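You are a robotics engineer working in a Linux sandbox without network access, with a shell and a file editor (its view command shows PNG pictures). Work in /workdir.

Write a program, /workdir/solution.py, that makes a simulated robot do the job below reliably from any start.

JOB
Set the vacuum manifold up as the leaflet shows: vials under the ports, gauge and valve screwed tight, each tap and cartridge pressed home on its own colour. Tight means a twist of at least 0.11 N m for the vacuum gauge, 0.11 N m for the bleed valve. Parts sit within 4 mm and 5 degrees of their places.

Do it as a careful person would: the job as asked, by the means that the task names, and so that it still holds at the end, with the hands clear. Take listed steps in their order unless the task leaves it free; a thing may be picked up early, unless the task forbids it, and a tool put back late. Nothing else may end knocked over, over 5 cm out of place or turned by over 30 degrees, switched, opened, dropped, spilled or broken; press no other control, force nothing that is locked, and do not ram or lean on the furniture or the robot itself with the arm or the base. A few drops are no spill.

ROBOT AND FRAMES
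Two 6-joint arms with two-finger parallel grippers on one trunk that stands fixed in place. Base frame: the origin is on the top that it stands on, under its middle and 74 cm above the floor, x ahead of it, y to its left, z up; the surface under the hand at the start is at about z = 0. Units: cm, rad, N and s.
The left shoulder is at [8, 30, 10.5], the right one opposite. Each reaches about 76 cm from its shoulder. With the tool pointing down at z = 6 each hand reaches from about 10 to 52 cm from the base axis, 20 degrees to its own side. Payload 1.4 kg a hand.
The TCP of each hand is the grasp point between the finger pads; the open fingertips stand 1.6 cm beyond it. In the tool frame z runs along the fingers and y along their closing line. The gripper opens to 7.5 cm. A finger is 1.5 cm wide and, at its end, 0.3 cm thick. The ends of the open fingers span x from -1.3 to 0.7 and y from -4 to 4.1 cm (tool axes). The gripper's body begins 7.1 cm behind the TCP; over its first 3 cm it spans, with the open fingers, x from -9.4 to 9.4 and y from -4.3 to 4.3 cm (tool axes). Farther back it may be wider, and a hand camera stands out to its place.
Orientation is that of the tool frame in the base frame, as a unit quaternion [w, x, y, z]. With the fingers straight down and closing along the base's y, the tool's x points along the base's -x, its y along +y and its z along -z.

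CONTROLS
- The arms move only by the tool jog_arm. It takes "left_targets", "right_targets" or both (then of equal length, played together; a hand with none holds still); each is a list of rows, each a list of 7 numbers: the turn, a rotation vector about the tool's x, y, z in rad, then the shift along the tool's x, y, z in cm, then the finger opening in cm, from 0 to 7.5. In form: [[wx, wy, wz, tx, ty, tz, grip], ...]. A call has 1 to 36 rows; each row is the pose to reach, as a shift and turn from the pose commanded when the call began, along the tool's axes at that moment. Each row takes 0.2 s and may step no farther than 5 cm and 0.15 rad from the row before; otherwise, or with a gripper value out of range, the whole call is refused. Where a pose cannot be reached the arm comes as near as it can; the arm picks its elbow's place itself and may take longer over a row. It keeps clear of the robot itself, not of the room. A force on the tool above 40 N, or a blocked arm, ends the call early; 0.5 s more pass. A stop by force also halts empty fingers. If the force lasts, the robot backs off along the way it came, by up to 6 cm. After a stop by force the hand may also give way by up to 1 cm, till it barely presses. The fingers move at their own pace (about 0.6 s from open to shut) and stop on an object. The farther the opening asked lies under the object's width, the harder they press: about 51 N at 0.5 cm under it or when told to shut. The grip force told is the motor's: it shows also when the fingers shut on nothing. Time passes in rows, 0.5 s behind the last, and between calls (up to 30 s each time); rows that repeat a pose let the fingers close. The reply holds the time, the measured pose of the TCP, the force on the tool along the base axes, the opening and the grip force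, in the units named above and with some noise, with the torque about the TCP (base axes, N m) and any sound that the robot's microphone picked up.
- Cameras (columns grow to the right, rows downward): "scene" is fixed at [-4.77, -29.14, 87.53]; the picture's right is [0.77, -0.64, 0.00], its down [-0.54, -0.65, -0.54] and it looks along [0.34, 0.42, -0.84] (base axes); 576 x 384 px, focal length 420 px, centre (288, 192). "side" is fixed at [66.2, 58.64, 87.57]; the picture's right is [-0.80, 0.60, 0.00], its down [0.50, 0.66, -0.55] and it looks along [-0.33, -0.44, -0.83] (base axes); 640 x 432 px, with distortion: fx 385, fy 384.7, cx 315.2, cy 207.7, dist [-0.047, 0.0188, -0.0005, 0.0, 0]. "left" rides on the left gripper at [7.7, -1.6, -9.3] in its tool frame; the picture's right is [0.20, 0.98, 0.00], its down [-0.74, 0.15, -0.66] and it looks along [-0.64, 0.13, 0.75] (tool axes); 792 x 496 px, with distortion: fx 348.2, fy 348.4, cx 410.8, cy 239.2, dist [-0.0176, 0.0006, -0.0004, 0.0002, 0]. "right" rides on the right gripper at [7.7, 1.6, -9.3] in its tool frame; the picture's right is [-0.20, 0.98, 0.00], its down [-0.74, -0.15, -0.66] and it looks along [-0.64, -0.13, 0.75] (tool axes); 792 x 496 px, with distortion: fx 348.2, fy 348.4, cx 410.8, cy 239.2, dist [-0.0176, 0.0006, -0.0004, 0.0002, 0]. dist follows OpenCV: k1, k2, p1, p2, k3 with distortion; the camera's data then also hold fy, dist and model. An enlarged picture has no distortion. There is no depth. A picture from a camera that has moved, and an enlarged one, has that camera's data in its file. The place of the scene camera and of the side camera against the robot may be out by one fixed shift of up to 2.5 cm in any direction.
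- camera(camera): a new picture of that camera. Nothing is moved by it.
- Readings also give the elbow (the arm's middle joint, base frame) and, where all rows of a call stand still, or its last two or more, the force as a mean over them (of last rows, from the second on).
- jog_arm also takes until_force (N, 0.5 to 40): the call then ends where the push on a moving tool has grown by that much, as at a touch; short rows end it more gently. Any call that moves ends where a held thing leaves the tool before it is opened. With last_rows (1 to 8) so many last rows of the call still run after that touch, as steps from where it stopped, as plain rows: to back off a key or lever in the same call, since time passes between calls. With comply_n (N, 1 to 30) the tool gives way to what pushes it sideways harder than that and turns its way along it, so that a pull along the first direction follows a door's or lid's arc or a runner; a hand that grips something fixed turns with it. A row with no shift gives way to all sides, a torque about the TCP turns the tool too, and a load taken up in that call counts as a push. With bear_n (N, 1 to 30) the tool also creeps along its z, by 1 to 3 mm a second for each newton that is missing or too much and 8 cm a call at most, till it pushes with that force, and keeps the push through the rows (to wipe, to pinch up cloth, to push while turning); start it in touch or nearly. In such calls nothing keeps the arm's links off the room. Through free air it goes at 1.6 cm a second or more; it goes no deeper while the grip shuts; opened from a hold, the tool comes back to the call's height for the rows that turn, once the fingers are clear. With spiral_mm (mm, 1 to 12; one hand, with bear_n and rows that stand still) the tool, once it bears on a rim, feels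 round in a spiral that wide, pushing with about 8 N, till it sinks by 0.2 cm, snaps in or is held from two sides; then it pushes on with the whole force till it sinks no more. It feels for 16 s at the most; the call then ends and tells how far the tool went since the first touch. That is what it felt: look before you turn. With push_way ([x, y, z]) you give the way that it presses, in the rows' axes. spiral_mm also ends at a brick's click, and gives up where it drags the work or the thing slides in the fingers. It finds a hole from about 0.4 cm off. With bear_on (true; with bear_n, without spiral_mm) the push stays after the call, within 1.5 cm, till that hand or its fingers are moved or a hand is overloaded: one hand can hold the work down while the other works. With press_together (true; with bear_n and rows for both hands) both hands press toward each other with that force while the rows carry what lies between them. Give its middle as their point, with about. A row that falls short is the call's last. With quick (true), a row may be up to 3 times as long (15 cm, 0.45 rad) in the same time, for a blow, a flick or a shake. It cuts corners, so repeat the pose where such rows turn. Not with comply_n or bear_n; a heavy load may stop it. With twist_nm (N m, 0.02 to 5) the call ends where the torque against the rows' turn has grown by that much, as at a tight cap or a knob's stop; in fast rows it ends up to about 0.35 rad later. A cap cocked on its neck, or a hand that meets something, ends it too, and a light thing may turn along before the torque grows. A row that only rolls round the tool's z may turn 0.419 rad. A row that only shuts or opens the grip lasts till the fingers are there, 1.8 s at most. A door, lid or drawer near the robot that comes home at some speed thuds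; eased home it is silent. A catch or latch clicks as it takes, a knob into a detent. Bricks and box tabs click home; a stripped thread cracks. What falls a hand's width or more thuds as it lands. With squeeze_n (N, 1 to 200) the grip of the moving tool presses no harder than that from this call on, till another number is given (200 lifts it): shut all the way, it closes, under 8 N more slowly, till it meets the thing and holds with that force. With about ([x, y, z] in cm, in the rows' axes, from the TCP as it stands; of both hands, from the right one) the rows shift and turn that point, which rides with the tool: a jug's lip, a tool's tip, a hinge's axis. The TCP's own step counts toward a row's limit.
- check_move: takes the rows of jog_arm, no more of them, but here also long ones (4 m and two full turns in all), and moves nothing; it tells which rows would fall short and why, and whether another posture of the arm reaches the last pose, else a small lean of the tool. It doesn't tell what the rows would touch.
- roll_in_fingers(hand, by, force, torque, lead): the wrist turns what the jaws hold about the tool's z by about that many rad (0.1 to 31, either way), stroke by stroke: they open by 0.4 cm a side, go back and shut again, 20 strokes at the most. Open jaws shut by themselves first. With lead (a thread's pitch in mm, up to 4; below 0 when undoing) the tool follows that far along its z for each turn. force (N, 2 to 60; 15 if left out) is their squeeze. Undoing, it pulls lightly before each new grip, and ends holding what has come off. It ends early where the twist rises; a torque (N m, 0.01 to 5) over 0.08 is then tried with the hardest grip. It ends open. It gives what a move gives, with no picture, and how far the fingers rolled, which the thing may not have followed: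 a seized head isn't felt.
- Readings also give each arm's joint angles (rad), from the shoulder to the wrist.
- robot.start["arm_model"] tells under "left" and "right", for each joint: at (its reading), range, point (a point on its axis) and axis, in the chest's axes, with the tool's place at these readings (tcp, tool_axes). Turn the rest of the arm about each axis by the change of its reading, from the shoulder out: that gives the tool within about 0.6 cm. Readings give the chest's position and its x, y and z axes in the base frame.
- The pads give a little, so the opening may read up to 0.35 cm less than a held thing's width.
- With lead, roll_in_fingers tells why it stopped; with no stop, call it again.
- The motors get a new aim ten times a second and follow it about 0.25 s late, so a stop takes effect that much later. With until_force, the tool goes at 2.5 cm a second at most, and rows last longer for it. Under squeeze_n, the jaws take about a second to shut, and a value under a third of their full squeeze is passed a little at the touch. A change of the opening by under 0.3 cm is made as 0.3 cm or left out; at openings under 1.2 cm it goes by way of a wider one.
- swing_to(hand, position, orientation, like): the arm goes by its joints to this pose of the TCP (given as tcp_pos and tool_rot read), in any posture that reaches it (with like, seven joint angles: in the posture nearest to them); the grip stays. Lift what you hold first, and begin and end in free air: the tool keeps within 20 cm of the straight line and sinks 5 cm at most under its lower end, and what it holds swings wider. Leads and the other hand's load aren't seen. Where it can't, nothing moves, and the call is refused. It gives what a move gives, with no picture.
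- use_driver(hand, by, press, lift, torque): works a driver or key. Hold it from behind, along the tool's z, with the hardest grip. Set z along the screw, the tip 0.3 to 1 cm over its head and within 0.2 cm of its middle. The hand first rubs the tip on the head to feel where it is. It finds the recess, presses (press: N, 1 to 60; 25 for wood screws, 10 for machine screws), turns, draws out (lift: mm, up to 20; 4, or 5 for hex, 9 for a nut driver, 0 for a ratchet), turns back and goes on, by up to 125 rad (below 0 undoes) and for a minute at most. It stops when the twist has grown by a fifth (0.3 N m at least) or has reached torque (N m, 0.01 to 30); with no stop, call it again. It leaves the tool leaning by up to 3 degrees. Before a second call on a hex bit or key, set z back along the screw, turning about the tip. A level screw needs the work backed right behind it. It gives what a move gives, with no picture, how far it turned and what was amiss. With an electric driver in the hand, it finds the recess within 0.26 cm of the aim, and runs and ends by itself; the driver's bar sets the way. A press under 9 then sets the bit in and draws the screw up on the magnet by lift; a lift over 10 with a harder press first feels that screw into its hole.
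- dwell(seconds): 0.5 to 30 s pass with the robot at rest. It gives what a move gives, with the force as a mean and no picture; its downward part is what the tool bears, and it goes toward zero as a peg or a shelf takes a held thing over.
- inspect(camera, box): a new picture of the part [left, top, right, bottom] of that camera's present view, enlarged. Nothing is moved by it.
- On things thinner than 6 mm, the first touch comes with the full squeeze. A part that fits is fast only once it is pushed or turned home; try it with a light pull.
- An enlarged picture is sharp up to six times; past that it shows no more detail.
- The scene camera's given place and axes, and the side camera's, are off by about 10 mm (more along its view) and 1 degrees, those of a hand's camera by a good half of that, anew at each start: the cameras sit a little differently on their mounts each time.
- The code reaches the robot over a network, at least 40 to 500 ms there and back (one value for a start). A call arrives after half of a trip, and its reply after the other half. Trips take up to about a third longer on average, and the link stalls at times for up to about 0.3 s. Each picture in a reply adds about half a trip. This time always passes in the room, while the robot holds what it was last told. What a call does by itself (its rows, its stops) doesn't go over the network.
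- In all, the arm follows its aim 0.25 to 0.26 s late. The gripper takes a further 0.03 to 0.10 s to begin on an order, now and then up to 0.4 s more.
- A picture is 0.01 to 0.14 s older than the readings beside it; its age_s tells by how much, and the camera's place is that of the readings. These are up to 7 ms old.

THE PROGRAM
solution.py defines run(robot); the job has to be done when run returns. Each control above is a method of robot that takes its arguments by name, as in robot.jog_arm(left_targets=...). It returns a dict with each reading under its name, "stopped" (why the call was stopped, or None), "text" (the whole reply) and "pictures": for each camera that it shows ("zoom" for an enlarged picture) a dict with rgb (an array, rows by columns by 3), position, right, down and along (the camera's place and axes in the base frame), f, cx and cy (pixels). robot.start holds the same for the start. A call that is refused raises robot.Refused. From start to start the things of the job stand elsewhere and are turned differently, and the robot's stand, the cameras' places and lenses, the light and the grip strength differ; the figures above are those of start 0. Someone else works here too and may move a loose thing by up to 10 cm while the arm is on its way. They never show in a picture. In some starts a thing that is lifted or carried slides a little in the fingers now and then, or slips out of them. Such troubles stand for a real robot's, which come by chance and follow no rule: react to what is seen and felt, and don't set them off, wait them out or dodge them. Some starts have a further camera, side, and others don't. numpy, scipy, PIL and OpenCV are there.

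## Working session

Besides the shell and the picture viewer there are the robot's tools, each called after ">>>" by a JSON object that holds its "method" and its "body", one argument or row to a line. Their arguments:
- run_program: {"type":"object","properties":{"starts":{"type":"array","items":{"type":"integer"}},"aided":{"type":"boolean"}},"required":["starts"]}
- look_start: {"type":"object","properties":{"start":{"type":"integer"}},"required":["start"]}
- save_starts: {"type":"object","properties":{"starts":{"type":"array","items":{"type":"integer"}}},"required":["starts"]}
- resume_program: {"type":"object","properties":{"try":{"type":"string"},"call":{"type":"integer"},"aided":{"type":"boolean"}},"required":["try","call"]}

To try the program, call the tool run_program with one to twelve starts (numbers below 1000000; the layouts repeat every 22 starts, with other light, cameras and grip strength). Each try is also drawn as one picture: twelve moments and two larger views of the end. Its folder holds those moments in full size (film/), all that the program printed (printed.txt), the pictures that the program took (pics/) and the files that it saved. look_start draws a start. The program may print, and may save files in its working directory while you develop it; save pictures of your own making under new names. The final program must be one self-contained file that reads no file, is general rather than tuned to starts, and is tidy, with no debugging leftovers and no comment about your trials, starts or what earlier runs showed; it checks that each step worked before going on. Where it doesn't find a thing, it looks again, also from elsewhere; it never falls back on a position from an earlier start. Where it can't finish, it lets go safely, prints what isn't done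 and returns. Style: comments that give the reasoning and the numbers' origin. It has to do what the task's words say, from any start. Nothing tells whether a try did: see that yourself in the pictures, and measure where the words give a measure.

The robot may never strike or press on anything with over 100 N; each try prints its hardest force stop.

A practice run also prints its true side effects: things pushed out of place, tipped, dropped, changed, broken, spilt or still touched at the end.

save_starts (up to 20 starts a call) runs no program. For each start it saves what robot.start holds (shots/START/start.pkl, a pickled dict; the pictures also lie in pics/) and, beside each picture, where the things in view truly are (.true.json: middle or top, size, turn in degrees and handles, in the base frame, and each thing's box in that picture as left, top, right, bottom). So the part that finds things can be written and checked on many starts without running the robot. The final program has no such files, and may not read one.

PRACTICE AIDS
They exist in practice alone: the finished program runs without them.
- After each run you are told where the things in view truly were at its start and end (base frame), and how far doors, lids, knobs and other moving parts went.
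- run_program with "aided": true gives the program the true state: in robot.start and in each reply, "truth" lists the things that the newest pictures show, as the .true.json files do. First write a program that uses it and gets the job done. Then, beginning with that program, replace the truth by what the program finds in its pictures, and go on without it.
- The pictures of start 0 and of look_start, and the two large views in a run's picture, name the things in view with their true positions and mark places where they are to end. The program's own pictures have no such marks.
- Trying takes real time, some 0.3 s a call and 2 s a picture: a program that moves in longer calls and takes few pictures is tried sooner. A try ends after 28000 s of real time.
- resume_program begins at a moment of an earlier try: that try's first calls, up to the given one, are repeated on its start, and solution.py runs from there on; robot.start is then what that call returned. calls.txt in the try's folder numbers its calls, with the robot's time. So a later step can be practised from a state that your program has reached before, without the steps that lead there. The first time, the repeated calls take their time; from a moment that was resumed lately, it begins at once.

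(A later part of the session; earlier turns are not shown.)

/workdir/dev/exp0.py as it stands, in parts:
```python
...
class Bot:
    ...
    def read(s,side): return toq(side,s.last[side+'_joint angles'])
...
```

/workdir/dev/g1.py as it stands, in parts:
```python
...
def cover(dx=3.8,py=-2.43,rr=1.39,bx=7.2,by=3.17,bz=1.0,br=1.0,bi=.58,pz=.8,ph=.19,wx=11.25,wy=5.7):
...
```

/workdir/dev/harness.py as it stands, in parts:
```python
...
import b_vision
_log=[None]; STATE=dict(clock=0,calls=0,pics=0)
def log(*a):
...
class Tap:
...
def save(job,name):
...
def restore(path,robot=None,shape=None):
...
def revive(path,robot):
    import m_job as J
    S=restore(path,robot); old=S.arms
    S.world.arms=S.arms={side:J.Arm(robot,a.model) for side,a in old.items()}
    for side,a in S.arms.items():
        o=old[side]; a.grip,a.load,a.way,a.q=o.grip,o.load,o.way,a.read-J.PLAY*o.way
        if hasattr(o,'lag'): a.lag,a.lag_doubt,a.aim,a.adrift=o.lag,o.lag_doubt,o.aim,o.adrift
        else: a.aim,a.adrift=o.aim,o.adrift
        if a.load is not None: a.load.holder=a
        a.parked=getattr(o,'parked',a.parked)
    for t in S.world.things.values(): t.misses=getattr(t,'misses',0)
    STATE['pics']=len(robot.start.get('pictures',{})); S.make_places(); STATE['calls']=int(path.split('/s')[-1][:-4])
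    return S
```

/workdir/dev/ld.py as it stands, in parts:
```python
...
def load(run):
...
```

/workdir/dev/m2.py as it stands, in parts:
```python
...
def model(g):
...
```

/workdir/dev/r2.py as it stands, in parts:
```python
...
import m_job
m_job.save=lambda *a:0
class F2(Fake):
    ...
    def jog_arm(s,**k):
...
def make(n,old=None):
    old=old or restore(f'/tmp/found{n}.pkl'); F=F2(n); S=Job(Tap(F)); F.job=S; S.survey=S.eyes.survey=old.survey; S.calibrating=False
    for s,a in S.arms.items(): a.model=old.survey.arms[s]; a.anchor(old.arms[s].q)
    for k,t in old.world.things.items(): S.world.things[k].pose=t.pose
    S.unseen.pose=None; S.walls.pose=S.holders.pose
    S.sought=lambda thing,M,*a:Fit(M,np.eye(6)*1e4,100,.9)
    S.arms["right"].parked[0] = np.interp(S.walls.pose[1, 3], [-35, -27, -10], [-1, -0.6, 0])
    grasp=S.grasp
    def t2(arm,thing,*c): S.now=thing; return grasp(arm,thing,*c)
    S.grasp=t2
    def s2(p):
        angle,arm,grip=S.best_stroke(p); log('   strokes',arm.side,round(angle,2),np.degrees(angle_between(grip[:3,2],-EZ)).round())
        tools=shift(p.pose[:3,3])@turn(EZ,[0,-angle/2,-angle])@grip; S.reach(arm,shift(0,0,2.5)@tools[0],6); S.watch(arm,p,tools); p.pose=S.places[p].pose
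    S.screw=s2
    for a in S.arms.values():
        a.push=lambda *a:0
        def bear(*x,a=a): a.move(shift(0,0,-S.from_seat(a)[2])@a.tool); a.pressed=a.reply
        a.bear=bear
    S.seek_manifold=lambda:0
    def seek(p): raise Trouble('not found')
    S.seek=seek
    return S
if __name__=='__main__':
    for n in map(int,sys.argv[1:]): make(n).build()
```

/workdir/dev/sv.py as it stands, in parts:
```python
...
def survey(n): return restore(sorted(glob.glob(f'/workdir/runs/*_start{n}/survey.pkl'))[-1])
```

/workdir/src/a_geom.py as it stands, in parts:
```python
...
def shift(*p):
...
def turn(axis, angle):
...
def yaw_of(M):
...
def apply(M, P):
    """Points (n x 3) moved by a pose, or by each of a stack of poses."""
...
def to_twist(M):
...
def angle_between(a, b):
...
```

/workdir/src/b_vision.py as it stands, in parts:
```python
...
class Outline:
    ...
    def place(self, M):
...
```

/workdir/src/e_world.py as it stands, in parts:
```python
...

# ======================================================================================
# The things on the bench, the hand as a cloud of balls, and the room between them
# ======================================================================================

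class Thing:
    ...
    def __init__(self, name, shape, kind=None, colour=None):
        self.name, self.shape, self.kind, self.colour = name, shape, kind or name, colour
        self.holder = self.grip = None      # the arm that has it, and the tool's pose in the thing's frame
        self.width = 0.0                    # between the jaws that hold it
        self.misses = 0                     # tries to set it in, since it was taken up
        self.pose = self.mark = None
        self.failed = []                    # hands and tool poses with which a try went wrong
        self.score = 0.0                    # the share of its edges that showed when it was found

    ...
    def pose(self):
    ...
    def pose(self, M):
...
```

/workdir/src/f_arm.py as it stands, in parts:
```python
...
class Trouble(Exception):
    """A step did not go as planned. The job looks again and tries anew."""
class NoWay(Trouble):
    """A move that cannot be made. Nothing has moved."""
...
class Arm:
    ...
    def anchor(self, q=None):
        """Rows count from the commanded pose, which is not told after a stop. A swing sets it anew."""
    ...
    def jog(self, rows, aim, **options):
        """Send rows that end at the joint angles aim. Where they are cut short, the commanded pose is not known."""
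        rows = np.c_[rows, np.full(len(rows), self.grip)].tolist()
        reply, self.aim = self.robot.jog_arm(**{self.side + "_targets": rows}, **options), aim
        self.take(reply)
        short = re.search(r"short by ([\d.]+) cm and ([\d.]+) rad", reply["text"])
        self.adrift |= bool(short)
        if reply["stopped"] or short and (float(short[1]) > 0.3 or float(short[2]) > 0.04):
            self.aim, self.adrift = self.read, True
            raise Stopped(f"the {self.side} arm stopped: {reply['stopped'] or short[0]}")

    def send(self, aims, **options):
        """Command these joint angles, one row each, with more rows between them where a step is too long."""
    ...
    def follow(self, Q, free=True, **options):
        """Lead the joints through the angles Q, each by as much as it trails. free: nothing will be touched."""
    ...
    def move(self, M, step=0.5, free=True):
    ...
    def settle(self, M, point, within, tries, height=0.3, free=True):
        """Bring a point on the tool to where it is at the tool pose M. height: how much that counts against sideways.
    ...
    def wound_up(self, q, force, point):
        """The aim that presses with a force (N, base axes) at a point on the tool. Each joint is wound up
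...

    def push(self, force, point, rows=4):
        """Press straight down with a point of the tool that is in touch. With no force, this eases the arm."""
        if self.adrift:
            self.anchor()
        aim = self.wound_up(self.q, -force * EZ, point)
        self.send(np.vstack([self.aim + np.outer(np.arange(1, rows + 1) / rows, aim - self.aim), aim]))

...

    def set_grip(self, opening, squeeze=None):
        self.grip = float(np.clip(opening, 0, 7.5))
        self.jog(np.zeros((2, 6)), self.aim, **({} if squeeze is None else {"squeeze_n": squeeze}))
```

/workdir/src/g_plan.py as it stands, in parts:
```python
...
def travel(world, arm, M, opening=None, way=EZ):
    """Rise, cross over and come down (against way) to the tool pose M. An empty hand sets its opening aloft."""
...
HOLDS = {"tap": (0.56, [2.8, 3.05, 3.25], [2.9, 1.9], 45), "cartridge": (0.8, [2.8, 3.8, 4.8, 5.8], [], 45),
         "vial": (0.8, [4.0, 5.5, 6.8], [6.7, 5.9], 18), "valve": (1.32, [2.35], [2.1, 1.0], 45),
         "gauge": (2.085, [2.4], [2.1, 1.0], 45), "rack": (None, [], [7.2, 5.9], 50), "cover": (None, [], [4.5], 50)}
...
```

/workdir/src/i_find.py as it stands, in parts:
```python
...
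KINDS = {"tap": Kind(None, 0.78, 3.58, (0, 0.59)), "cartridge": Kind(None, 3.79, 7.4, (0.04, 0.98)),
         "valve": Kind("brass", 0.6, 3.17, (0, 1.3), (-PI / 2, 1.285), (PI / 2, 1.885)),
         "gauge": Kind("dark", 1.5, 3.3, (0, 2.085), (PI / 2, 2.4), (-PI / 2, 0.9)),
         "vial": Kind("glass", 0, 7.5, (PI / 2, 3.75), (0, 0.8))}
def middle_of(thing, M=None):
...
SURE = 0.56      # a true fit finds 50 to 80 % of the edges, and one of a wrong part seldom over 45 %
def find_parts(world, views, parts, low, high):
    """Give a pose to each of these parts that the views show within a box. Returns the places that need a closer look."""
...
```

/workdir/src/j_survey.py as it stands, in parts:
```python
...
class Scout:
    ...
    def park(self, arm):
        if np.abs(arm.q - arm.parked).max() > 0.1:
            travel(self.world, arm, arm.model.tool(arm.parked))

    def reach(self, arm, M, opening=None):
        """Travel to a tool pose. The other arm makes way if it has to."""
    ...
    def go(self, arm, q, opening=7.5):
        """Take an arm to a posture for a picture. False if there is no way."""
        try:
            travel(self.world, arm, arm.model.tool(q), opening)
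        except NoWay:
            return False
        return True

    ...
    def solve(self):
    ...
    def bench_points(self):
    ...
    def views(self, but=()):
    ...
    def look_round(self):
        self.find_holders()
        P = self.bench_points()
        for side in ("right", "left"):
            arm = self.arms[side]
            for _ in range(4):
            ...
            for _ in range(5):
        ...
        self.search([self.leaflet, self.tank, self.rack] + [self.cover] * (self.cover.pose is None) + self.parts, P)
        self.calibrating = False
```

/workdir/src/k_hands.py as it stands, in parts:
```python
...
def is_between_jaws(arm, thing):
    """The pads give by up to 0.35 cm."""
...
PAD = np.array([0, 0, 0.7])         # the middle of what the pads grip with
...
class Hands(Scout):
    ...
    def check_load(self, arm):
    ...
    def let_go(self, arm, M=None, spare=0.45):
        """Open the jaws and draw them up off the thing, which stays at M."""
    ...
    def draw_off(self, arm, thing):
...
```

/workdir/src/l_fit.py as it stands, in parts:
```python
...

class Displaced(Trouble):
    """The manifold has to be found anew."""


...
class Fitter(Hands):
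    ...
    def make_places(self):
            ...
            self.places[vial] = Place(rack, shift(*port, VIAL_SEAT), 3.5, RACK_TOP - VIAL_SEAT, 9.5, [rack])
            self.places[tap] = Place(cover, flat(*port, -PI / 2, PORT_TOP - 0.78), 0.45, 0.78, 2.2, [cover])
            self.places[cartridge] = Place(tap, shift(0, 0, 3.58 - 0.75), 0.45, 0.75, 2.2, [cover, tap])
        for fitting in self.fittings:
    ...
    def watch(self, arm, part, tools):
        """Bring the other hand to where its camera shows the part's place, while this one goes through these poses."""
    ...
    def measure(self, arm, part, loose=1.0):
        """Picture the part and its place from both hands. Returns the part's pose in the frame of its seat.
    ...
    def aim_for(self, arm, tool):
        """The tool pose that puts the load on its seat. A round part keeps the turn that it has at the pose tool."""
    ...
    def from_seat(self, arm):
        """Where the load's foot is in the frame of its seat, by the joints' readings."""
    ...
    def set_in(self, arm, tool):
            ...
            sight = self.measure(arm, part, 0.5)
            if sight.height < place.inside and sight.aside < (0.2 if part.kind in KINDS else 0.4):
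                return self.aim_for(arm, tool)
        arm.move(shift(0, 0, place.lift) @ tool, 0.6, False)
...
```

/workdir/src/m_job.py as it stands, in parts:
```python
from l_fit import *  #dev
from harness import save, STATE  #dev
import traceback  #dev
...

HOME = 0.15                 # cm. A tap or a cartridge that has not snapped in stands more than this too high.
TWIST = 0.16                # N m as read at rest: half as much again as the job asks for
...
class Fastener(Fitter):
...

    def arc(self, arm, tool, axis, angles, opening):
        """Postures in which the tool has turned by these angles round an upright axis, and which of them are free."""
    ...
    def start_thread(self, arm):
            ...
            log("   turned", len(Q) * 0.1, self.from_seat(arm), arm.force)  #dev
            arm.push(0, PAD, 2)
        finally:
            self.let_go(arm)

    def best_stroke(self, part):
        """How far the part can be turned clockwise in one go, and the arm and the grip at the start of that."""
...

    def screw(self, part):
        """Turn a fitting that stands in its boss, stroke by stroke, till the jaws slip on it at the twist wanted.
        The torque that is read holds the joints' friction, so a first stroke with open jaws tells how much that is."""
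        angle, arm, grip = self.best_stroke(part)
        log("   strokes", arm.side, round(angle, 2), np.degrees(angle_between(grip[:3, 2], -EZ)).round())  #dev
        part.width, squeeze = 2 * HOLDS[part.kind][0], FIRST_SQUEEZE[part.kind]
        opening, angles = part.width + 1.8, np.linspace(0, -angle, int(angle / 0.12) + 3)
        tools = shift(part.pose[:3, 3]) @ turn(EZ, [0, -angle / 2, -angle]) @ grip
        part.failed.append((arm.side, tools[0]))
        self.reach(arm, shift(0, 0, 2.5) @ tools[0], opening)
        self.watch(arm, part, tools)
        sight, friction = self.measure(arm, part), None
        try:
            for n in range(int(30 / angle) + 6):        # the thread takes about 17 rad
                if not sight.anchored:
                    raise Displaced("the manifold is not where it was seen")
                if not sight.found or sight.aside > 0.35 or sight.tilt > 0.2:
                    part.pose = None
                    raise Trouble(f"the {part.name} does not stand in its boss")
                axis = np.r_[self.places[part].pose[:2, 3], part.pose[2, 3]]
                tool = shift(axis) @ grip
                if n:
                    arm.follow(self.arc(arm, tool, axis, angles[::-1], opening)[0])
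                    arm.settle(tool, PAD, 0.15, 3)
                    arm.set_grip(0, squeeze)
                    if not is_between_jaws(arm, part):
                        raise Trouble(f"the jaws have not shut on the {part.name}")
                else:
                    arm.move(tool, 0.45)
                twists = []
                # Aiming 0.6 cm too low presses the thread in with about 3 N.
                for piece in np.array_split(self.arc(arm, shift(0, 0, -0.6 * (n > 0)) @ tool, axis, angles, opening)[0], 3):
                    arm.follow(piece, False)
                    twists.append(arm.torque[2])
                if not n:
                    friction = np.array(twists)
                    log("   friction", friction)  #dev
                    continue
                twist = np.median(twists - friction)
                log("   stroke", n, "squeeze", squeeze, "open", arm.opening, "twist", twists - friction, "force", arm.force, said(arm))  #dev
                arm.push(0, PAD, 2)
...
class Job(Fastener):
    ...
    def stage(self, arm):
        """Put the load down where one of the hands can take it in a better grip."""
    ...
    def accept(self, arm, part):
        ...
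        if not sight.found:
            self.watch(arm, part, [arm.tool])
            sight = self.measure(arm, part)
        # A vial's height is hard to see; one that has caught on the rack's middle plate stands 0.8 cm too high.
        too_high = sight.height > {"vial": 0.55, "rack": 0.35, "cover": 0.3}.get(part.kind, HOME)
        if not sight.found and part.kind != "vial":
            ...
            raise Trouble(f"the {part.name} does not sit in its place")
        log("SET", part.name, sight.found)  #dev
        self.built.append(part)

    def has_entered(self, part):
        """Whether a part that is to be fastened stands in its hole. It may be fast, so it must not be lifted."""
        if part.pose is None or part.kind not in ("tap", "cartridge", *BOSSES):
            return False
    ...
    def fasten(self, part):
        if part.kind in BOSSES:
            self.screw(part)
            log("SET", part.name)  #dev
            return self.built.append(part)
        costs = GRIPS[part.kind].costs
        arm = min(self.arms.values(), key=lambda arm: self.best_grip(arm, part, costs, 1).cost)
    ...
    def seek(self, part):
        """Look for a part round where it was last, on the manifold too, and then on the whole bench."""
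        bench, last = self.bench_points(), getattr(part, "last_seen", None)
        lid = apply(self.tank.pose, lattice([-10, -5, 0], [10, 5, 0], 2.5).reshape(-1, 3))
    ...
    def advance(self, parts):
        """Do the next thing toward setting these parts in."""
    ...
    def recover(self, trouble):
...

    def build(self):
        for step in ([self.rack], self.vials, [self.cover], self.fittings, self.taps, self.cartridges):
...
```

```bash
cd /workdir; python - <<'E'
import re
p='src/m_job.py'; s=open(p).read()
a=s.index('HOME = 0.15'); b=s.index('    def arc(self')
s=s[:a]+'''HOME = 0.13         # cm. A tap or a cartridge that has not snapped in rests 0.25 cm too high; the cameras tell 0.03.
TWIST = 0.18        # N m beyond the joints' friction: well over the 0.11 asked for, as that friction varies by 0.04
# The jaws slip at a twist of about 0.7 x squeeze x radius, and so cannot strip a thread.
SLIP, MOST_SLIP = 0.26, 0.45


class Fastener(Fitter):
    def press(self, arm):
        """Push the load home, and let it go in any case: it may be fast, and lifting it would lift the cover.
        Only a straight push takes, so what the soft arm has leant at one force is taken off at the next."""
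        part = arm.load
        foot, upright, lean = inv(part.grip)[:3, 3], self.aim_for(arm, arm.tool), np.zeros(3)
        # Later tries push harder, and rock the part by 2 degrees in case it is not as upright as it looks.
        pushes = [(8, 0), (14, 0), (19, 0)] + [(min(19 + 4 * part.presses, 30), 0.035)] * 4 * (part.presses > 0)
        part.presses += 1
        try:
            for k, (force, rock) in enumerate(pushes):
                turned_by = pose(rot(lean + rock * rot(k * PI / 2 * EZ) @ EX))
                tool = shift(apply(arm.tool, foot)) @ turned_by @ pose(upright[:3, :3]) @ shift(-foot)
                try:
                    arm.push(force, foot, arm.model.solve(tool)[0])
                except Stopped:     # an arm that is wound up far counts as blocked, and goes slack
                    continue
                finally:  #dev
                    log("   press", force, self.from_seat(arm), arm.force, "lean", np.degrees(to_twist(arm.tool @ inv(upright))[:3]).round(1), "open", arm.opening)  #dev
                lean += 0.8 * np.clip(to_twist(upright @ inv(arm.tool))[:3], -0.05, 0.05) * (rock == 0)
            arm.push(0, foot)
            log("   eased", self.from_seat(arm), arm.force)  #dev
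        finally:
            self.let_go(arm, shift(0, 0, HOME) @ upright @ inv(part.grip))

'''+s[b:]
s=s.replace("            arm.push(0, PAD, 2)\n        finally:\n            self.let_go(arm)","            arm.push(0, PAD)\n        finally:\n            self.let_go(arm)")
a=s.index('    def screw(self'); b=s.index('# ======================================================================================\n# The job')
s=s[:a]+'''    def screw(self, part):
        """Turn a fitting that stands in its boss, stroke by stroke, till it has borne the twist in two grips running."""
        angle, arm, grip = self.best_stroke(part)
        log("   strokes", arm.side, round(angle, 2), np.degrees(angle_between(grip[:3, 2], -EZ)).round())  #dev
        radius = HOLDS[part.kind][0]
        part.width, opening = 2 * radius, 2 * radius + 1.8
        angles = np.linspace(0, -angle, int(angle / 0.12) + 3)
        tools = shift(part.pose[:3, 3]) @ turn(EZ, [0, -angle / 2, -angle]) @ grip
        part.failed.append((arm.side, tools[0]))
        self.reach(arm, shift(0, 0, 2.5) @ tools[0], opening)
        self.watch(arm, part, tools)
        frictions, slip, passed, borne = [0.07], SLIP, 0, 0
        try:
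            for n in range(int(32 / angle) + 8):        # the thread takes 16 to 19 rad
                sight = self.measure(arm, part)
                if not sight.anchored:
                    raise Displaced("the manifold is not where it was seen")
                if not sight.found or sight.aside > 0.35 or sight.tilt > 0.2:
                    part.pose = None
                    raise Trouble(f"the {part.name} does not stand in its boss")
                if borne >= 2 and sight.height < 0.13:
                    return self.done(part)
                axis = np.r_[self.places[part].pose[:2, 3], part.pose[2, 3]]
                tool = shift(axis) @ grip
                if n:       # the way back, with open jaws, tells how much of the torque that is read is friction
                    arm.follow(self.arc(arm, tool, axis, angles[:passed][::-1], opening)[0])
                    frictions.append(abs(arm.torque[2]))
                else:
                    arm.move(tool, 0.45)
                arm.settle(tool, PAD, 0.15, 3)
                arm.set_grip(0, slip / (0.007 * radius))
                if not is_between_jaws(arm, part):
                    raise Trouble(f"the jaws have not shut on the {part.name}")
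                # Aiming 0.6 cm too low presses the thread in with about 3 N.
                Q = self.arc(arm, shift(0, 0, -np.clip(2 * sight.height, 0, 0.6)) @ tool, axis, angles, opening)[0]
                # Jaws that slip for long walk off the part, so near the end the twist is read every half radian.
                passed, twists = 0, []
                for piece in np.array_split(Q, int(angle / (0.55 if sight.height < 0.2 else 1.5)) + 1):
                    arm.follow(piece, False)
                    passed, twists = passed + len(piece), twists + [arm.torque[2] - np.median(frictions)]
                    if twists[-1] > TWIST:
                        break
                log("   stroke", n, "slip", round(slip, 2), "open", arm.opening, "twist", np.array(twists), "friction", round(frictions[-1], 2), "force", arm.force)  #dev
                arm.set_grip(opening)
                borne = borne + 1 if twists[-1] > TWIST else 0
                if not borne and sight.height < 0.06 and twists[-1] > 0.4 * TWIST:      # the jaws slip too early
                    slip = min(1.25 * slip, MOST_SLIP)
            raise Trouble(f"the {part.name} does not get tight")
        finally:
            arm.set_grip(opening)
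            if part.pose is not None:
                self.draw_off(arm, part)

    def done(self, part):
        """Note that a part is in its place. What is fast stands exactly on its seat."""
        log("SET", part.name)  #dev
        if part.kind in FASTENED:
            seat = self.places[part].pose
            part.pose = seat @ turn(EZ, yaw_of(inv(seat) @ part.pose))
        self.built.append(part)


'''+s[b:]
s=s.replace('''        log("SET", part.name, sight.found)  #dev
        self.built.append(part)
''','''        self.done(part)
''')
s=s.replace('''part.kind not in ("tap", "cartridge", *BOSSES)''','part.kind not in FASTENED')
s=s.replace('''            self.screw(part)
            log("SET", part.name)  #dev
            return self.built.append(part)
''','''            return self.screw(part)
''')
s=s.replace("            arm.push(0, PAD, 2)\n            self.let_go(arm)\n        self.accept","            arm.push(0, PAD)\n            self.let_go(arm)\n        self.accept")
s=s.replace('bench, last = self.bench_points(), getattr(part, "last_seen", None)','bench, last = self.bench_points(), part.last_seen')
open(p,'w').write(s)

p='src/e_world.py'; s=open(p).read()
s=s.replace('''        self.pose = self.mark = None
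''','''        self.presses = 0                    # tries to push it home
        self.pose = self.mark = self.last_seen = None
''')
open(p,'w').write(s)

p='src/f_arm.py'; s=open(p).read()
a=s.index('    def push(self'); b=s.index('    def set_grip')
s=s[:a]+'''    def push(self, force, point, q=None):
        """Press straight down with a point of the tool that is in touch, in the posture q. No force eases the arm."""
        if self.adrift:
            self.anchor()
        aim = self.wound_up(self.q if q is None else q, -force * EZ, point)
        rows = 2 + int(np.abs(aim - self.aim).max() / 0.06)
        self.send(np.vstack([self.aim + np.outer(np.arange(1, rows + 1) / rows, aim - self.aim), aim]))

'''+s[b:]
open(p,'w').write(s)

p='src/l_fit.py'; s=open(p).read()
s=s.replace('''class Displaced(Trouble):''','''FASTENED = ("gauge", "valve", "tap", "cartridge")


class Displaced(Trouble):''').replace('''# ======================================================================================


FASTENED''','''# ======================================================================================

FASTENED''')
s=s.replace("PORT_TOP - 0.78), 0.45, 0.78","PORT_TOP - 0.78), 0.52, 0.78").replace("3.58 - 0.75), 0.45, 0.75","3.58 - 0.75), 0.52, 0.75")
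s=s.replace('''            if sight.height < place.inside and sight.aside < (0.2 if part.kind in KINDS else 0.4):
''','''            # A thread sinks in so little that its place has to tell; anything else cannot be so low outside its hole.
            if sight.height < place.inside and sight.aside < (0.2 if part.kind in BOSSES else 0.45):
''')
open(p,'w').write(s)
E
cat src/h_eyes.py | sed -n 1,157p | grep -n "def \|class " ; sed -n 1,60p dev/fake.py; cat dev/sv.py | head -30
```

```text
8:class Eyes:
9:    def __init__(self, robot, world, survey):
14:    def shown(self, side, cameras, P, opening, solids=()):
26:    def blind(self, side, opening):
35:    def viewpoints(self, arm, targets, distance, elevation=(35, 90), count=150):
48:    def lookouts(self, arm, target):
61:    def take(self, arm, centre=None, radius=None):
83:def round_spots(mask):
94:def dark_spots(picture):
103:def colour_share(image, colour):
110:def ring_spots(picture):
126:def find_pattern(thing, picture, screens):
from harness import *
from j_survey import *
import f_arm
class Fake:
    """kinematics only; pictures are the start's"""
    class Refused(Exception): pass
    def __init__(s,n):
        s.start=pickle.load(open(f'/workdir/shots/{n}/start.pkl','rb')); s.now={k:v for k,v in s.start.items() if k!='pictures'}; s.now['stopped']=None; s.now['text']=''; s.M={}; s.rows=0
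    def put(s,side,M):
        s.M[side]=M; q,room=inverse(side,M); assert room>-.12,(q,room); old=joints_of(side,s.now[side+'_joint angles']); q=np.clip(np.clip(old,q-LAG[:,0],q+LAG[:,0]),Q_LOW,Q_HIGH); s.now[side+'_joint angles']=reading_of(side,q); return dict(s.now)
    def swing_to(s,hand,position,orientation,like): return s.put(hand,pose(Rotation.from_quat(np.roll(orientation,-1)).as_matrix(),position))
    def jog_arm(s,**k):
        side='left' if 'left_targets' in k else 'right'; R=np.array(k[side+'_targets']); s.rows+=len(R); s.now['clock']+=.2*len(R)+.5; s.now[side+'_opening']=R[-1,6]; M=s.M[side]; return [s.put(side,M@from_twist(r[:6])) for r in R[-4:]][-1]
    def camera(s,camera):
        C=forward(camera,joints_of(camera,s.now[camera+'_joint angles']))@MOUNTS[camera]; return dict(pictures={camera:dict(s.start['pictures'][camera],position=C[:3,3],right=C[:3,0],down=C[:3,1],along=C[:3,2])})
from harness import *
from j_survey import *
import re,json
def draw(p,items,size=400,pad=25,centre=None,scale=None,gain=1):
    O=[Outline(p,s,M) for s,M in items]; uv=np.vstack([o.uv for o in O]+[np.zeros((0,2))])
    if centre is None:
        if not len(uv): uv=np.array([[0,0],p.size])
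        centre=(uv.min(0)+uv.max(0))/2; scale=size/((uv.max(0)-uv.min(0)).max()+pad)
    A=np.array([[scale,0,size/2-scale*centre[0]],[0,scale,size/2-scale*centre[1]]])
    im=cv2.warpAffine(np.clip(p.rgb[...,::-1]*float(gain),0,255).astype(np.uint8),A,(size,size),flags=cv2.INTER_CUBIC)
    for o in O:
        off,ok=o.match(2) if len(o.uv) else ([],[])
        for u,k,f in zip(o.uv,ok,off):
            cv2.circle(im,tuple(((u*scale+A[:,2])*16).round().astype(int).tolist()),14,(0,255,0) if k and abs(f)<1 else (255,0,255),-1,cv2.LINE_AA,4)
    return im
def sheet(ims,cols,name='a'):
    ims=list(ims); ims+=[ims[0]*0]*(-len(ims)%cols)
    cv2.imwrite(f'/workdir/v/{name}.png',np.vstack([np.hstack(ims[i:i+cols]) for i in range(0,len(ims),cols)]))
def label(im,t): cv2.putText(im,str(t),(3,13),0,.45,(0,0,0),3); cv2.putText(im,str(t),(3,13),0,.45,(0,255,255),1); return im
def small(p,k=.3): return cv2.resize(p.rgb[...,::-1],(int(792*k),int(496*k)),interpolation=cv2.INTER_AREA)
def survey(n): return restore(sorted(glob.glob(f'/workdir/runs/*_start{n}/survey.pkl'))[-1])
```

```bash
cd /workdir; python - <<'E'
p='src/m_job.py'; s=open(p).read()
s=s.replace('''            for k, (force, rock) in enumerate(pushes):
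''','''            for k, (force, rock) in enumerate(pushes):
                self.check_load(arm)
''')
s=s.replace('''        self.watch(arm, part, [arm.tool])
        self.press(arm)
''','''        self.watch(arm, part, [arm.tool])
        self.measure(arm, part)
        self.press(arm)
''')
a=s.index('    def build(self)')
s=s[:a]+'''    def steps(self):
        """In the leaflet's order."""
        return [self.rack], self.vials, [self.cover], self.fittings, self.taps, self.cartridges

    def do_step(self, step):
        """Set these parts in, and tell whether that has worked. A part needs two or three moves if all goes well."""
        trouble = None
        for _ in range(10 + 6 * len(step)):
            parts = [p for p in step if p not in self.built]
            parts = [p for p in parts if self.places[p].base in self.built]  #dev
            if not parts or STATE["clock"] > STATE["until"]:  #dev
                break  #dev
            try:
                save(self, f"s{STATE['calls']}")  #dev
                self.recover(trouble)
                trouble = None
                self.advance(parts)
            except (Trouble, ValueError) as error:      # the latter from a fit that has broken down
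                log("TROUBLE", error if isinstance(error, Trouble) else traceback.format_exc())  #dev
                print("Trying again:", error)
                trouble = error
            if all(part in self.built for part in step):
                return True
        return STATE["clock"] < STATE["until"]  #dev
        return False

    def withdraw(self):
        """Put down what is still held, and take both hands clear of the work."""
        for arm in 2 * sorted(self.arms.values(), key=lambda arm: arm.load is not None):
            try:
                self.recover(None)
                if arm.load is not None:
                    self.stage(arm)
                self.park(arm)
            except Trouble as trouble:
                print("While leaving:", trouble)


def run(robot):
    robot = Tap(robot)  #dev
    job = Job(robot)
    try:
        job.look_round()
        log("missing", [t.name for t in job.world.things.values() if t.pose is None])  #dev
        save(job, "survey")  #dev
        all(job.do_step(step) for step in job.steps())
    except Trouble as trouble:
        print("Giving up:", trouble)
    except Exception:  #dev
        log(traceback.format_exc())  #dev
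    finally:
        job.withdraw()
    left = [part.name for step in job.steps() for part in step if part not in job.built]
    print("Not done: " + ", ".join(left) if left else "The manifold is set up.")
    log("END", left)  #dev
'''
s=s.replace("from harness import save, STATE  #dev","from harness import save, STATE, Tap  #dev")
open(p,'w').write(s)

p='src/f_arm.py'; s=open(p).read()
s=s.replace('''        reply, self.aim = self.robot.jog_arm(**{self.side + "_targets": rows}, **options), aim
''','''        try:
            reply, self.aim = self.robot.jog_arm(**{self.side + "_targets": rows}, **options), aim
        except self.robot.Refused as refusal:
            raise NoWay(f"the robot refused: {refusal}")
''')
open(p,'w').write(s)

p='src/j_survey.py'; s=open(p).read()
s=s.replace('''            travel(self.world, arm, arm.model.tool(arm.parked))
''','''            self.go(arm, arm.parked, None)
''')
s=s.replace('''        """Take an arm to a posture for a picture. False if there is no way."""
        try:
            travel(self.world, arm, arm.model.tool(q), opening)
        except NoWay:
''','''        """Take an arm to a posture, and tell whether it has got there."""
        try:
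            travel(self.world, arm, arm.model.tool(q), opening)
        except Trouble:
''')
s=s.replace('''        self.calibrating = False
''','''        self.calibrating = False
        for thing in (self.leaflet, self.tank):
            if thing.pose is None:
                raise Trouble(f"the {thing.name} was not found")
''')
open(p,'w').write(s)

p='dev/harness.py'; s=open(p).read()
s=s.replace("STATE=dict(clock=0,calls=0,pics=0)","STATE=dict(clock=0,calls=0,pics=0,until=2500)")
s=s.replace("t.misses=getattr(t,'misses',0)","t.misses=getattr(t,'misses',0); t.presses=getattr(t,'presses',0); t.last_seen=getattr(t,'last_seen',None)")
open(p,'w').write(s)

p='dev/r2.py'; s=open(p).read()
s=s.replace("p.pose=S.places[p].pose\n","p.pose=S.places[p].pose; S.done(p)\n")
a=s.index("    for a in S.arms.values():\n        a.push"); b=s.index("    S.seek_manifold")
s=s[:a]+'''    for a in S.arms.values():
        def push(f,*x,a=a):
            if f: a.move(shift(0,0,-S.from_seat(a)[2])@a.tool)
        a.push=push
    let_go=S.let_go
    S.let_go=lambda arm,M=None:let_go(arm,None if arm.load.kind in FASTENED and M is not None and M[2,3]>9 else M)
'''+s[b:]
s=s.replace("make(n).build()","S=make(n); [S.do_step(x) for x in S.steps()]; S.withdraw(); log('END',[p.name for x in S.steps() for p in x if p not in S.built])")
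s=s.replace("m_job.save=lambda *a:0","m_job.save=lambda *a:0; STATE['until']=1e9")
open(p,'w').write(s)
E
cat > dev/f4.py <<'E'
from sv import *
from m_job import *
for n in map(int,sys.argv[1:]):
    S=restore(f'/tmp/found{n}.pkl') if n<11 else survey(n)
    old={t.name:(t.pose,getattr(t,'score',0)) for t in S.parts}
    P=S.bench_points(); low,high=np.r_[P.min(0)[:2]-5,.6],np.r_[P.max(0)[:2]+5,7.1]
    for t in S.parts: t.pose=None
    t0=time.time(); find_parts(S.world,S.views(),S.parts,low,high); out=[]
    for t in S.parts:
        c=[(norm(middle_of(t)-middle_of(t,old[u.name][0])),old[u.name][1],np.degrees(angle_between(t.pose[:3,2],old[u.name][0][:3,2]))) for u in S.parts if (u.kind,u.colour)==(t.kind,t.colour) and old[u.name][0] is not None and t.pose is not None]
        if t.pose is None: out.append(f'{t.name}: NONE (was {old[t.name][1]:.2f})')
        elif not c: out.append(f'{t.name}: NEW {t.score:.2f} {middle_of(t)}')
        else:
            d,sc,an=min(c)
            if d>.4 or an>15 or t.score<SURE: out.append(f'{t.name}: {t.score:.2f} was {sc:.2f} d {d:.1f} {an:.0f}deg')
    print(n,f'{time.time()-t0:.0f}s',{k:round(float(np.mean([t.score for t in S.parts if t.kind==k and t.pose is not None] or [0])),2) for k in KINDS},out,flush=True)
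E
cd dev; ls /tmp/found*.pkl | wc -l; (python f4.py 0 1 2 3 4 5 > /tmp/f4a.txt 2>&1 &); python f4.py 6 7 8 9 10 12 2>&1 | tail -20; sleep 5; cat /tmp/f4a.txt
```

```text
11
Traceback (most recent call last):
  File "/workdir/dev/f4.py", line 5, in <module>
    old={t.name:(t.pose,getattr(t,'score',0)) for t in S.parts}
                                                       ^^^^^^^
AttributeError: 'Scout' object has no attribute 'parts'. Did you mean: 'arms'?
Traceback (most recent call last):
  File "/workdir/dev/f4.py", line 5, in <module>
    old={t.name:(t.pose,getattr(t,'score',0)) for t in S.parts}
                                                       ^^^^^^^
AttributeError: 'Scout' object has no attribute 'parts'. Did you mean: 'arms'?
```

```bash
cd /workdir/dev; sed -i "s/^    old={t.name/    S.parts=[t for t in S.world.things.values() if t.kind in KINDS]\n    old={t.name/" f4.py; (python f4.py 0 1 2 3 4 5 > /tmp/f4a.txt 2>&1 &); python f4.py 6 7 8 9 10 12 2>&1 | tail -20; sleep 5; cat /tmp/f4a.txt
```

```text
6 28s {'tap': 0.69, 'cartridge': 0.65, 'valve': 0.65, 'gauge': 0.58, 'vial': 0.7} ['vial 4: 0.65 was 0.62 d 14.5 90deg', 'valve: NEW 0.65 [42.15 -4.86  1.2 ]', 'yellow tap: NEW 0.60 [ 14.88 -35.48   0.48]', 'purple tap: NEW 0.74 [ 55.72 -41.17   0.7 ]', 'yellow cartridge: 0.41 was 0.63 d 0.7 1deg']
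7 24s {'tap': 0.72, 'cartridge': 0.65, 'valve': 0.76, 'gauge': 0.61, 'vial': 0.61} ['vial 4: 0.55 was 0.56 d 0.0 0deg', 'vial 5: 0.43 was 0.44 d 0.1 0deg', 'purple cartridge: 0.47 was 0.48 d 0.2 3deg']
8 28s {'tap': 0.67, 'cartridge': 0.62, 'valve': 0.51, 'gauge': 0.59, 'vial': 0.63} ['vial 5: 0.51 was 0.51 d 0.0 0deg', 'valve: 0.51 was 0.60 d 0.1 7deg', 'yellow tap: 0.55 was 0.60 d 0.0 1deg', 'yellow cartridge: NEW 0.63 [ 54.64 -11.53   0.87]', 'green cartridge: 0.56 was 0.45 d 0.2 1deg']
9 21s {'tap': 0.7, 'cartridge': 0.59, 'valve': 0.78, 'gauge': 0.67, 'vial': 0.6} ['vial 4: 0.56 was 0.56 d 0.0 0deg', 'vial 5: 0.47 was 0.48 d 0.0 0deg', 'green cartridge: 0.46 was 0.54 d 0.2 2deg', 'purple cartridge: 0.55 was 0.49 d 0.0 1deg']
10 28s {'tap': 0.7, 'cartridge': 0.62, 'valve': 0.62, 'gauge': 0.58, 'vial': 0.69} ['yellow cartridge: 0.54 was 0.61 d 0.1 2deg']
12 31s {'tap': 0.68, 'cartridge': 0.67, 'valve': 0.62, 'gauge': 0.6, 'vial': 0.54} ['vial 3: 0.55 was 0.55 d 0.0 0deg', 'vial 4: 0.53 was 0.63 d 0.1 0deg', 'vial 5: 0.43 was 0.56 d 18.9 0deg']
0 27s {'tap': 0.67, 'cartridge': 0.65, 'valve': 0.71, 'gauge': 0.0, 'vial': 0.69} ['gauge: NONE (was 0.00)', 'yellow tap: 0.47 was 0.53 d 0.1 1deg']
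1 22s {'tap': 0.7, 'cartridge': 0.69, 'valve': 0.7, 'gauge': 0.72, 'vial': 0.62} ['vial 4: 0.56 was 0.60 d 0.0 0deg', 'vial 5: 0.48 was 0.42 d 0.1 1deg']
2 23s {'tap': 0.66, 'cartridge': 0.66, 'valve': 0.66, 'gauge': 0.71, 'vial': 0.6} ['vial 5: 0.52 was 0.53 d 0.0 0deg', 'red cartridge: NONE (was 0.51)']
3 28s {'tap': 0.68, 'cartridge': 0.6, 'valve': 0.61, 'gauge': 0.55, 'vial': 0.64} ['vial 5: 0.56 was 0.50 d 0.1 0deg', 'gauge: 0.55 was 0.56 d 0.0 0deg', 'blue cartridge: 0.38 was 0.54 d 0.2 8deg']
4 25s {'tap': 0.69, 'cartridge': 0.72, 'valve': 0.63, 'gauge': 0.51, 'vial': 0.66} ['vial 5: 0.56 was 0.53 d 0.1 1deg', 'gauge: 0.51 was 0.50 d 0.0 0deg', 'blue tap: 0.56 was 0.45 d 0.0 1deg']
5 22s {'tap': 0.83, 'cartridge': 0.78, 'valve': 0.74, 'gauge': 0.0, 'vial': 0.76} ['vial 5: NONE (was 0.42)', 'gauge: NONE (was 0.70)']
```

```bash
cd /workdir/dev; cat > f5.py <<'E'
from sv import *
from m_job import *
import i_find
n=int(sys.argv[1]); name=sys.argv[2]
S=restore(f'/tmp/found{n}.pkl') if n<11 else survey(n)
t=S.world.things[name]; print('was',t.pose is not None and (middle_of(t),t.pose[:3,2])); old=t.pose
if len(sys.argv)>3:
    for u in S.world.things.values():
        if u.kind in KINDS: u.pose=None
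t.pose=None
P=S.bench_points(); low,high=np.r_[P.min(0)[:2]-5,.6],np.r_[P.max(0)[:2]+5,7.1]
fs=i_find.fit_seed
def f(thing,views,seed,world):
    r=fs(thing,views,seed,world); print(' seed',seed,r and (round(r.score,2),r.seen,middle_of(thing,r.pose),r.pose[:3,2])); return r
i_find.fit_seed=f
print(find_parts(S.world,S.views(),[t],low,high)); print(t.pose is not None and t.score)
E
python f5.py 5 gauge all; python f5.py 5 gauge; python f5.py 0 gauge;  python f5.py 2 "red cartridge" all; python f5.py 5 "vial 5"
```

```text
was (array([52.91, 15.92,  2.1 ]), array([ 0.99,  0.15, -0.  ]))
 seed [54.4  16.55  0.6 ] (np.float64(0.23), 350, array([54.04, 16.52,  0.87]), array([ 0.,  0., -1.]))
 seed [ 71.2  -14.25   4.8 ] (np.float64(0.05), 205, array([ 71.99, -13.25,   2.03]), array([-0.22, -0.98, -0.  ]))
 seed [ 67.7  -14.25   6.9 ] (np.float64(0.1), 344, array([ 66.63, -11.74,   2.1 ]), array([-0.05, -1.  , -0.02]))
 seed [28.5  33.35  0.6 ] (np.float64(0.12), 405, array([28.78, 33.85,  2.43]), array([0.  , 0.01, 1.  ]))
 seed [31.3  32.65  0.6 ] (np.float64(0.14), 289, array([32.52, 32.42,  1.32]), array([-0.22, -0.73, -0.65]))
 seed [23.6  34.75  0.6 ] (np.float64(0.09), 504, array([25.02, 33.93,  2.11]), array([ 0.18, -0.98, -0.01]))
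 seed [ 36.2  -25.45   2.  ] (np.float64(0.2), 309, array([ 36.48, -25.63,   0.83]), array([-0.,  0., -1.]))
 seed [ 4.   51.55  6.9 ] (np.float64(-0.03), 307, array([ 3.97, 51.52,  2.4 ]), array([0., 0., 1.]))
[array([54.4 , 16.55,  0.6 ]), array([ 71.2 , -14.25,   4.8 ])]
False
was (array([52.91, 15.92,  2.1 ]), array([ 0.99,  0.15, -0.  ]))
 seed [54.4  16.55  0.6 ] (np.float64(0.23), 350, array([54.05, 16.51,  0.83]), array([ 0.,  0., -1.]))
 seed [ 71.2  -14.25   4.8 ] (np.float64(0.05), 205, array([ 71.99, -13.25,   2.03]), array([-0.22, -0.98, -0.  ]))
 seed [ 67.7  -14.25   6.9 ] (np.float64(0.1), 344, array([ 66.63, -11.74,   2.1 ]), array([-0.05, -1.  , -0.02]))
 seed [28.5  33.35  0.6 ] (np.float64(0.12), 405, array([28.78, 33.85,  2.43]), array([0.  , 0.01, 1.  ]))
 seed [31.3  32.65  0.6 ] (np.float64(0.14), 289, array([32.52, 32.42,  1.32]), array([-0.22, -0.73, -0.65]))
 seed [23.6  34.75  0.6 ] (np.float64(0.09), 504, array([25.02, 33.93,  2.11]), array([ 0.18, -0.98, -0.01]))
 seed [ 4.   51.55  6.9 ] (np.float64(-0.02), 295, array([ 4.18, 53.32,  2.1 ]), array([ 0.61, -0.8 ,  0.  ]))
 seed [ 59.3  -11.45   0.6 ] (np.float64(0.15), 430, array([ 58.66, -12.32,   2.07]), array([0.01, 1.  , 0.  ]))
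[array([54.4 , 16.55,  0.6 ]), array([ 71.2 , -14.25,   4.8 ])]
False
was False
 seed [71.2  -5.82  6.9 ] (np.float64(0.05), 476, array([69.78, -6.08,  2.08]), array([ 0.37, -0.93,  0.  ]))
 seed [ 34.8  -10.72   0.6 ] (np.float64(0.1), 517, array([ 34.51, -10.87,   2.05]), array([ 0.46, -0.89,  0.01]))
 seed [13.8  10.98  6.9 ] (np.float64(0.06), 162, array([13.93, 12.51,  6.36]), array([ 0.18,  0.2 , -0.96]))
 seed [33.4  38.28  0.6 ] (np.float64(0.1), 409, array([32.62, 37.78,  2.12]), array([-0.07, -1.  , -0.  ]))
 seed [10.3  21.48  6.9 ] (np.float64(0.15), 194, array([ 9.42, 21.05,  2.1 ]), array([0.41, 0.91, 0.  ]))
 seed [22.9  37.58  0.6 ] (np.float64(0.23), 312, array([23.6 , 38.02,  0.14]), array([-0.06,  0.59,  0.81]))
 seed [11.   17.28  3.4 ] (np.float64(0.02), 394, array([11.04, 17.58,  2.48]), array([ 0., -0.,  1.]))
 seed [46.7  11.68  0.6 ] (np.float64(0.11), 481, array([46.15, 11.79,  2.06]), array([-0.14,  0.99, -0.  ]))
[array([71.2 , -5.82,  6.9 ]), array([ 34.8 , -10.72,   0.6 ])]
False
was (array([ 17.68, -30.25,   0.8 ]), array([ 0.11, -0.99,  0.04]))
 seed [ 18.   -30.37   1.3 ] (np.float64(0.54), 752, array([ 17.65, -30.26,   0.78]), array([ 0.1 , -1.  ,  0.03]))
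 seed [ 53.   -40.17   0.6 ] (np.float64(0.12), 244, array([ 52.29, -40.42,   0.31]), array([ 0.96,  0.26, -0.11]))
 seed [ 12.4  -35.27   6.9 ] (np.float64(0.24), 226, array([ 11.14, -35.28,   8.26]), array([ 0.53,  0.54, -0.65]))
 seed [ 14.5  -32.47   4.1 ] (np.float64(0.12), 589, array([ 17.07, -31.3 ,   0.95]), array([-0.54, -0.84,  0.04]))
 seed [ 53.7  -20.57   6.9 ] (np.float64(0.09), 369, array([ 54.9 , -20.68,   4.88]), array([-0.67, -0.3 ,  0.68]))
[array([ 17.65, -30.26,   0.78])]
0.5438829787234042
was (array([ 44.52, -20.24,   2.66]), array([ 0.82, -0.11,  0.56]))
 seed [ 43.2  -19.85   0.6 ] (np.float64(0.36), 443, array([ 42.78, -19.85,   0.86]), array([ 0.97, -0.24,  0.01]))
 seed [ 32.7  -33.85   6.9 ] (np.float64(0.75), 944, array([ 32.07, -33.12,   3.79]), array([ 0.  , -0.01,  1.  ]))
 seed [29.2  18.65  0.6 ] (np.float64(0.19), 833, array([29.49, 18.71,  0.9 ]), array([ 0.88,  0.48, -0.02]))
 seed [12.4   8.15  6.9 ] (np.float64(0.27), 389, array([12.17,  7.94,  3.74]), array([ 0.01, -0.  ,  1.  ]))
 seed [18.   -0.95  0.6 ] (np.float64(0.23), 878, array([17.24, -0.65,  3.71]), array([-0.06,  0.03,  1.  ]))
[array([ 43.2 , -19.85,   0.6 ])]
False
```

```bash
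cd /workdir; sed -n '/^class Outline/,$p' src/b_vision.py
```

```text
class Outline:
    """The edges of a shape at pose M that a picture should show: pixels, normals and looks."""

    def __init__(self, picture, shape, M, screens=()):
        self.picture, self.faint = picture, shape.faint
        rows = shape.seen_from(apply(inv(M), picture.pose[:3, 3]))
        self.all = len(rows)
        to_camera = inv(picture.pose) @ M
        P = apply(to_camera, rows[:, :3])
        keep = (P[:, 2] > 2) & picture.inside(picture.pixels(P))
        keep[keep] = ~hidden(screens, apply(M, rows[keep, :3]), picture.pose[:3, 3], -0.1)
        self.rows = rows[keep]
        self.points, self.look = self.rows[:, :3], self.rows[:, 9:]
        self.scale = picture.f / P[keep, 2].mean() if keep.any() else 1         # px for a cm
        self.place(M)

    def place(self, M):
        to_camera = inv(self.picture.pose) @ M
        self.uv, along, out = self.picture.pixels(apply(to_camera, np.vstack(
            [self.points, self.points + 0.01 * self.rows[:, 3:6], self.points + 0.01 * self.rows[:, 6:9]]))
        ).reshape(3, -1, 2)
        normal = unit((along - self.uv)[:, ::-1] * [1, -1])
        self.normal = normal * np.where((normal * (out - self.uv)).sum(1) < 0, -1, 1)[:, None]

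    def contrast(self, reach, step=0.5):
        """How well the picture shows each edge at offsets along its normal (1: a fair edge)."""
        gap = max(1, round(1 / step))
        offsets = np.arange(-round(reach / step) - 2 * gap, round(reach / step) + 2 * gap + 1) * step
        v = self.picture.at(self.uv[:, None] + offsets[:, None] * self.normal[:, None])
        change = v[:, gap:-3 * gap] - v[:, 3 * gap:-gap]
        # In the shade a colour is faint, but its share of the brightness stays. Where that share steps, so does an edge.
        hue = (v[..., 1:3] * self.look[:, None, 1:3]).sum(2) / (v[..., 0] + 12)
        any_step = ~self.look.any(1)[:, None] | (hue[:, :-4 * gap] > np.maximum(hue[:, 4 * gap:], 0) + 0.07)
        strength = np.where(any_step, norm(change[..., :3], axis=2), (change * self.look[:, None]).sum(2))
        # A fair edge steps by 5 % of the brightness round it, and by more than the grain.
        return offsets[2 * gap:-2 * gap], strength / (2.5 + 0.05 * v[:, 2 * gap:-2 * gap, 0]) / self.faint

    def match(self, reach):
        """For each point the offset (px) of the edge that it most likely is, and whether there is one."""
        offsets, c = self.contrast(reach + 0.5, max(0.5, reach / 16))
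        peak = (c[:, 1:-1] >= c[:, :-2]) & (c[:, 1:-1] > c[:, 2:]) & (c[:, 1:-1] > 1)
        merit = peak * np.sqrt(np.abs(c[:, 1:-1])) * np.exp(-0.5 * (offsets[1:-1] / (0.7 * reach)) ** 2)
        k, i = np.arange(len(c)), merit.argmax(1) + 1
        a, b, d = c[k, i - 1], c[k, i], c[k, i + 1]
        fine = 0.5 * (a - d) / np.minimum(a - 2 * b + d, -1e-6) * (offsets[1] - offsets[0])
        return offsets[i] + np.clip(fine, -1, 1), peak.any(1)

    def jacobian(self, M):
        """Pixels along the normal for each unit of a twist in the shape's frame."""
        to_camera = inv(self.picture.pose) @ M
        P = apply(to_camera, self.points)
        g = self.normal * self.picture.f / P[:, 2:]
        g = np.c_[g, -(g * P[:, :2]).sum(1) / P[:, 2]] @ to_camera[:3, :3]
        return np.c_[np.cross(self.points, g), g]


class Fit:
    """pose; info: what the pictures tell about it; seen: edge points in view; score: the share found."""

    def __init__(self, M, info, seen, score):
        self.pose, self.info, self.seen, self.score = M, info, seen, score


def fit(shape, M, pictures, prior, reaches, screens=lambda picture: (), mean=None):
    """Move a shape from M till its edges lie on the pictures' edges. prior: covariance round mean (or M).
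    reaches: how far (cm, but 2 px at least) an edge is sought in each round."""
    mean = M if mean is None else mean
    stiffness = np.linalg.inv(prior)
    for n, reach in enumerate(reaches):
        if n % 2 == 0:
            outlines = [o for o in (Outline(p, shape, M, screens(p)) for p in pictures) if len(o.points) > 3]
        if not outlines:
            return Fit(M, np.zeros((6, 6)), 0, 0.0)
        rows, seen = [], 0
        for o in outlines:
            o.place(M)
            pixels = np.clip(reach * o.scale, 2, 60)
            offset, ok = o.match(pixels)
            rows.append(np.c_[o.jacobian(M), offset, np.full(len(ok), pixels)][ok])
            seen += len(ok)
        rows = np.vstack(rows)
        J, error, pixels = rows[:, :6], rows[:, 6], rows[:, 7]
        back, x = to_twist(inv(M) @ mean), np.zeros(6)
        # Neighbouring points err alike, so each counts as no better than 1.5 px.
        for width in (0.5, 0.35, 0.25, 0.25, 0.25):
            weight = 1 / (1 + ((error - J @ x) / (width * pixels)) ** 2) ** 2 / np.maximum(1.5, pixels / 2) ** 2
            info = J.T @ (J * weight[:, None])
            x = np.linalg.solve(info + stiffness, J.T @ (weight * error) + stiffness @ back)
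        M = M @ from_twist(x)
    return Fit(trued(M), info, seen, (np.abs(error - J @ x) < pixels / 2).sum() / seen)


def narrowing(first, last):
    """Reaches for a fit, each two thirds of the one before."""
    return np.geomspace(max(first, last), last, 2 + int(np.log(max(first / last, 1)) / 0.4))


def slide(shape, M, picture, reach, screens=(), keep=1):
    """Poses that show the shape slid across the picture (by up to reach cm) onto the best matches."""
    o = Outline(picture, shape, M, screens)
    if len(o.points) < 8:
        return [M]
    reach *= o.scale
    step = max(1.5, reach / 14)
    grid = np.arange(-reach, reach + 0.1, step)
    moves = np.stack(np.meshgrid(grid, grid), -1).reshape(-1, 2)
    pick = slice(None, None, max(1, len(o.points) // 150))
    uv, normal, look = o.uv[pick] + moves[:, None], o.normal[pick] * step * 0.8, o.look[pick]
    a, b = picture.at(uv - normal), picture.at(uv + normal)
    c = np.where(look.any(1), ((a - b) * look).sum(2), 0.6 * norm((a - b)[..., :3], axis=2))
    merit = np.tanh(np.maximum(c, -2) / (2.5 + 0.025 * (a + b)[..., 0]) / (3 * shape.faint)).mean(1)
    out = []
    for _ in range(keep):
        best = moves[merit.argmax()]
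        merit[norm(moves - best, axis=1) < 3 * step] = -1
        out.append(shift(picture.pose[:3, :2] @ best / o.scale) @ M)
    return out
```

```bash
cd /workdir/dev; rm -f /workdir/v/*.png; cat > g1.py <<'E'
from sv import *
from m_job import *
S=restore('/tmp/found0.pkl'); H=S.holders.pose; print(H[:3,3])
import x2
E
cat x2.py | head -20; ls ../shots | tr '\n' ' '; python - <<'E'
import json,glob
for n in range(22):
    for f in glob.glob(f'/workdir/shots/{n}/pics/*scene*.true.json')+glob.glob(f'/workdir/shots/{n}/pics/*left*.true.json')+glob.glob(f'/workdir/shots/{n}/pics/*right*.true.json')+glob.glob(f'/workdir/shots/{n}/pics/*side*.true.json'):
        d=json.load(open(f)); d=d if isinstance(d,list) else d.get('things',d)
        for t in d:
            if 'gauge' in str(t.get('name','')): print(n,f.split('/')[-1],{k:v for k,v in t.items() if k!='box'})
E
```

```text
from r2 import *
def top(S,centre,half=14,px=380,mark=None):
    im=np.full((px,px,3),235,np.uint8); k=px/2/half
    uv=lambda P:np.c_[px/2-(P[:,1]-centre[1])*k,px/2-(P[:,0]-centre[0])*k].astype(np.int32)
    items=[(s,(120,120,120)) for s in S.world.fixed]
    col=dict(red=(0,0,220),yellow=(0,200,220),green=(0,160,0),blue=(220,60,0),purple=(160,0,140))
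    for t in S.world.things.values():
        if t.kind in('walls','unseen'): continue
        items+=[(s,col.get(t.colour,dict(valve=(40,130,180),gauge=(30,30,30),vial=(180,200,120),holders=(170,150,140)).get(t.kind,(200,200,200)))) for s in t.solids]
    for s,c in sorted(items,key=lambda i:i[0].centre[2]+i[0].extent[2]):
        a,b,h=s.half
        if s.is_round: P=np.vstack([circle(0,0,z,a,16)[:,:3] for z in(-h,h)])
        else: P=np.array(list(itertools.product((-a,a),(-b,b),(-h,h))))
        H=cv2.convexHull(uv(apply(s.M,P))); cv2.fillConvexPoly(im,H,c); cv2.polylines(im,[H],True,(0,0,0))
    if mark: cv2.putText(im,mark,(4,14),0,.5,(0,0,255))
    return im
if __name__=='__main__':
    ims=[]
    for n,name in[(1,'valve'),(8,'valve'),(2,'green tap'),(7,'blue tap'),(7,'yellow cartridge'),(10,'blue tap'),(4,'red cartridge'),(0,'red tap')]:
        S=make(n); t=S.world.things[name]; c=middle_of(t); ims.append(top(S,c,10,mark=f'{n} {name} {c.round(1)}'))
0 1 10 11 12 13 14 15 16 17 18 19 2 20 21 22 23 3 4 5 6 7 8 9 
```

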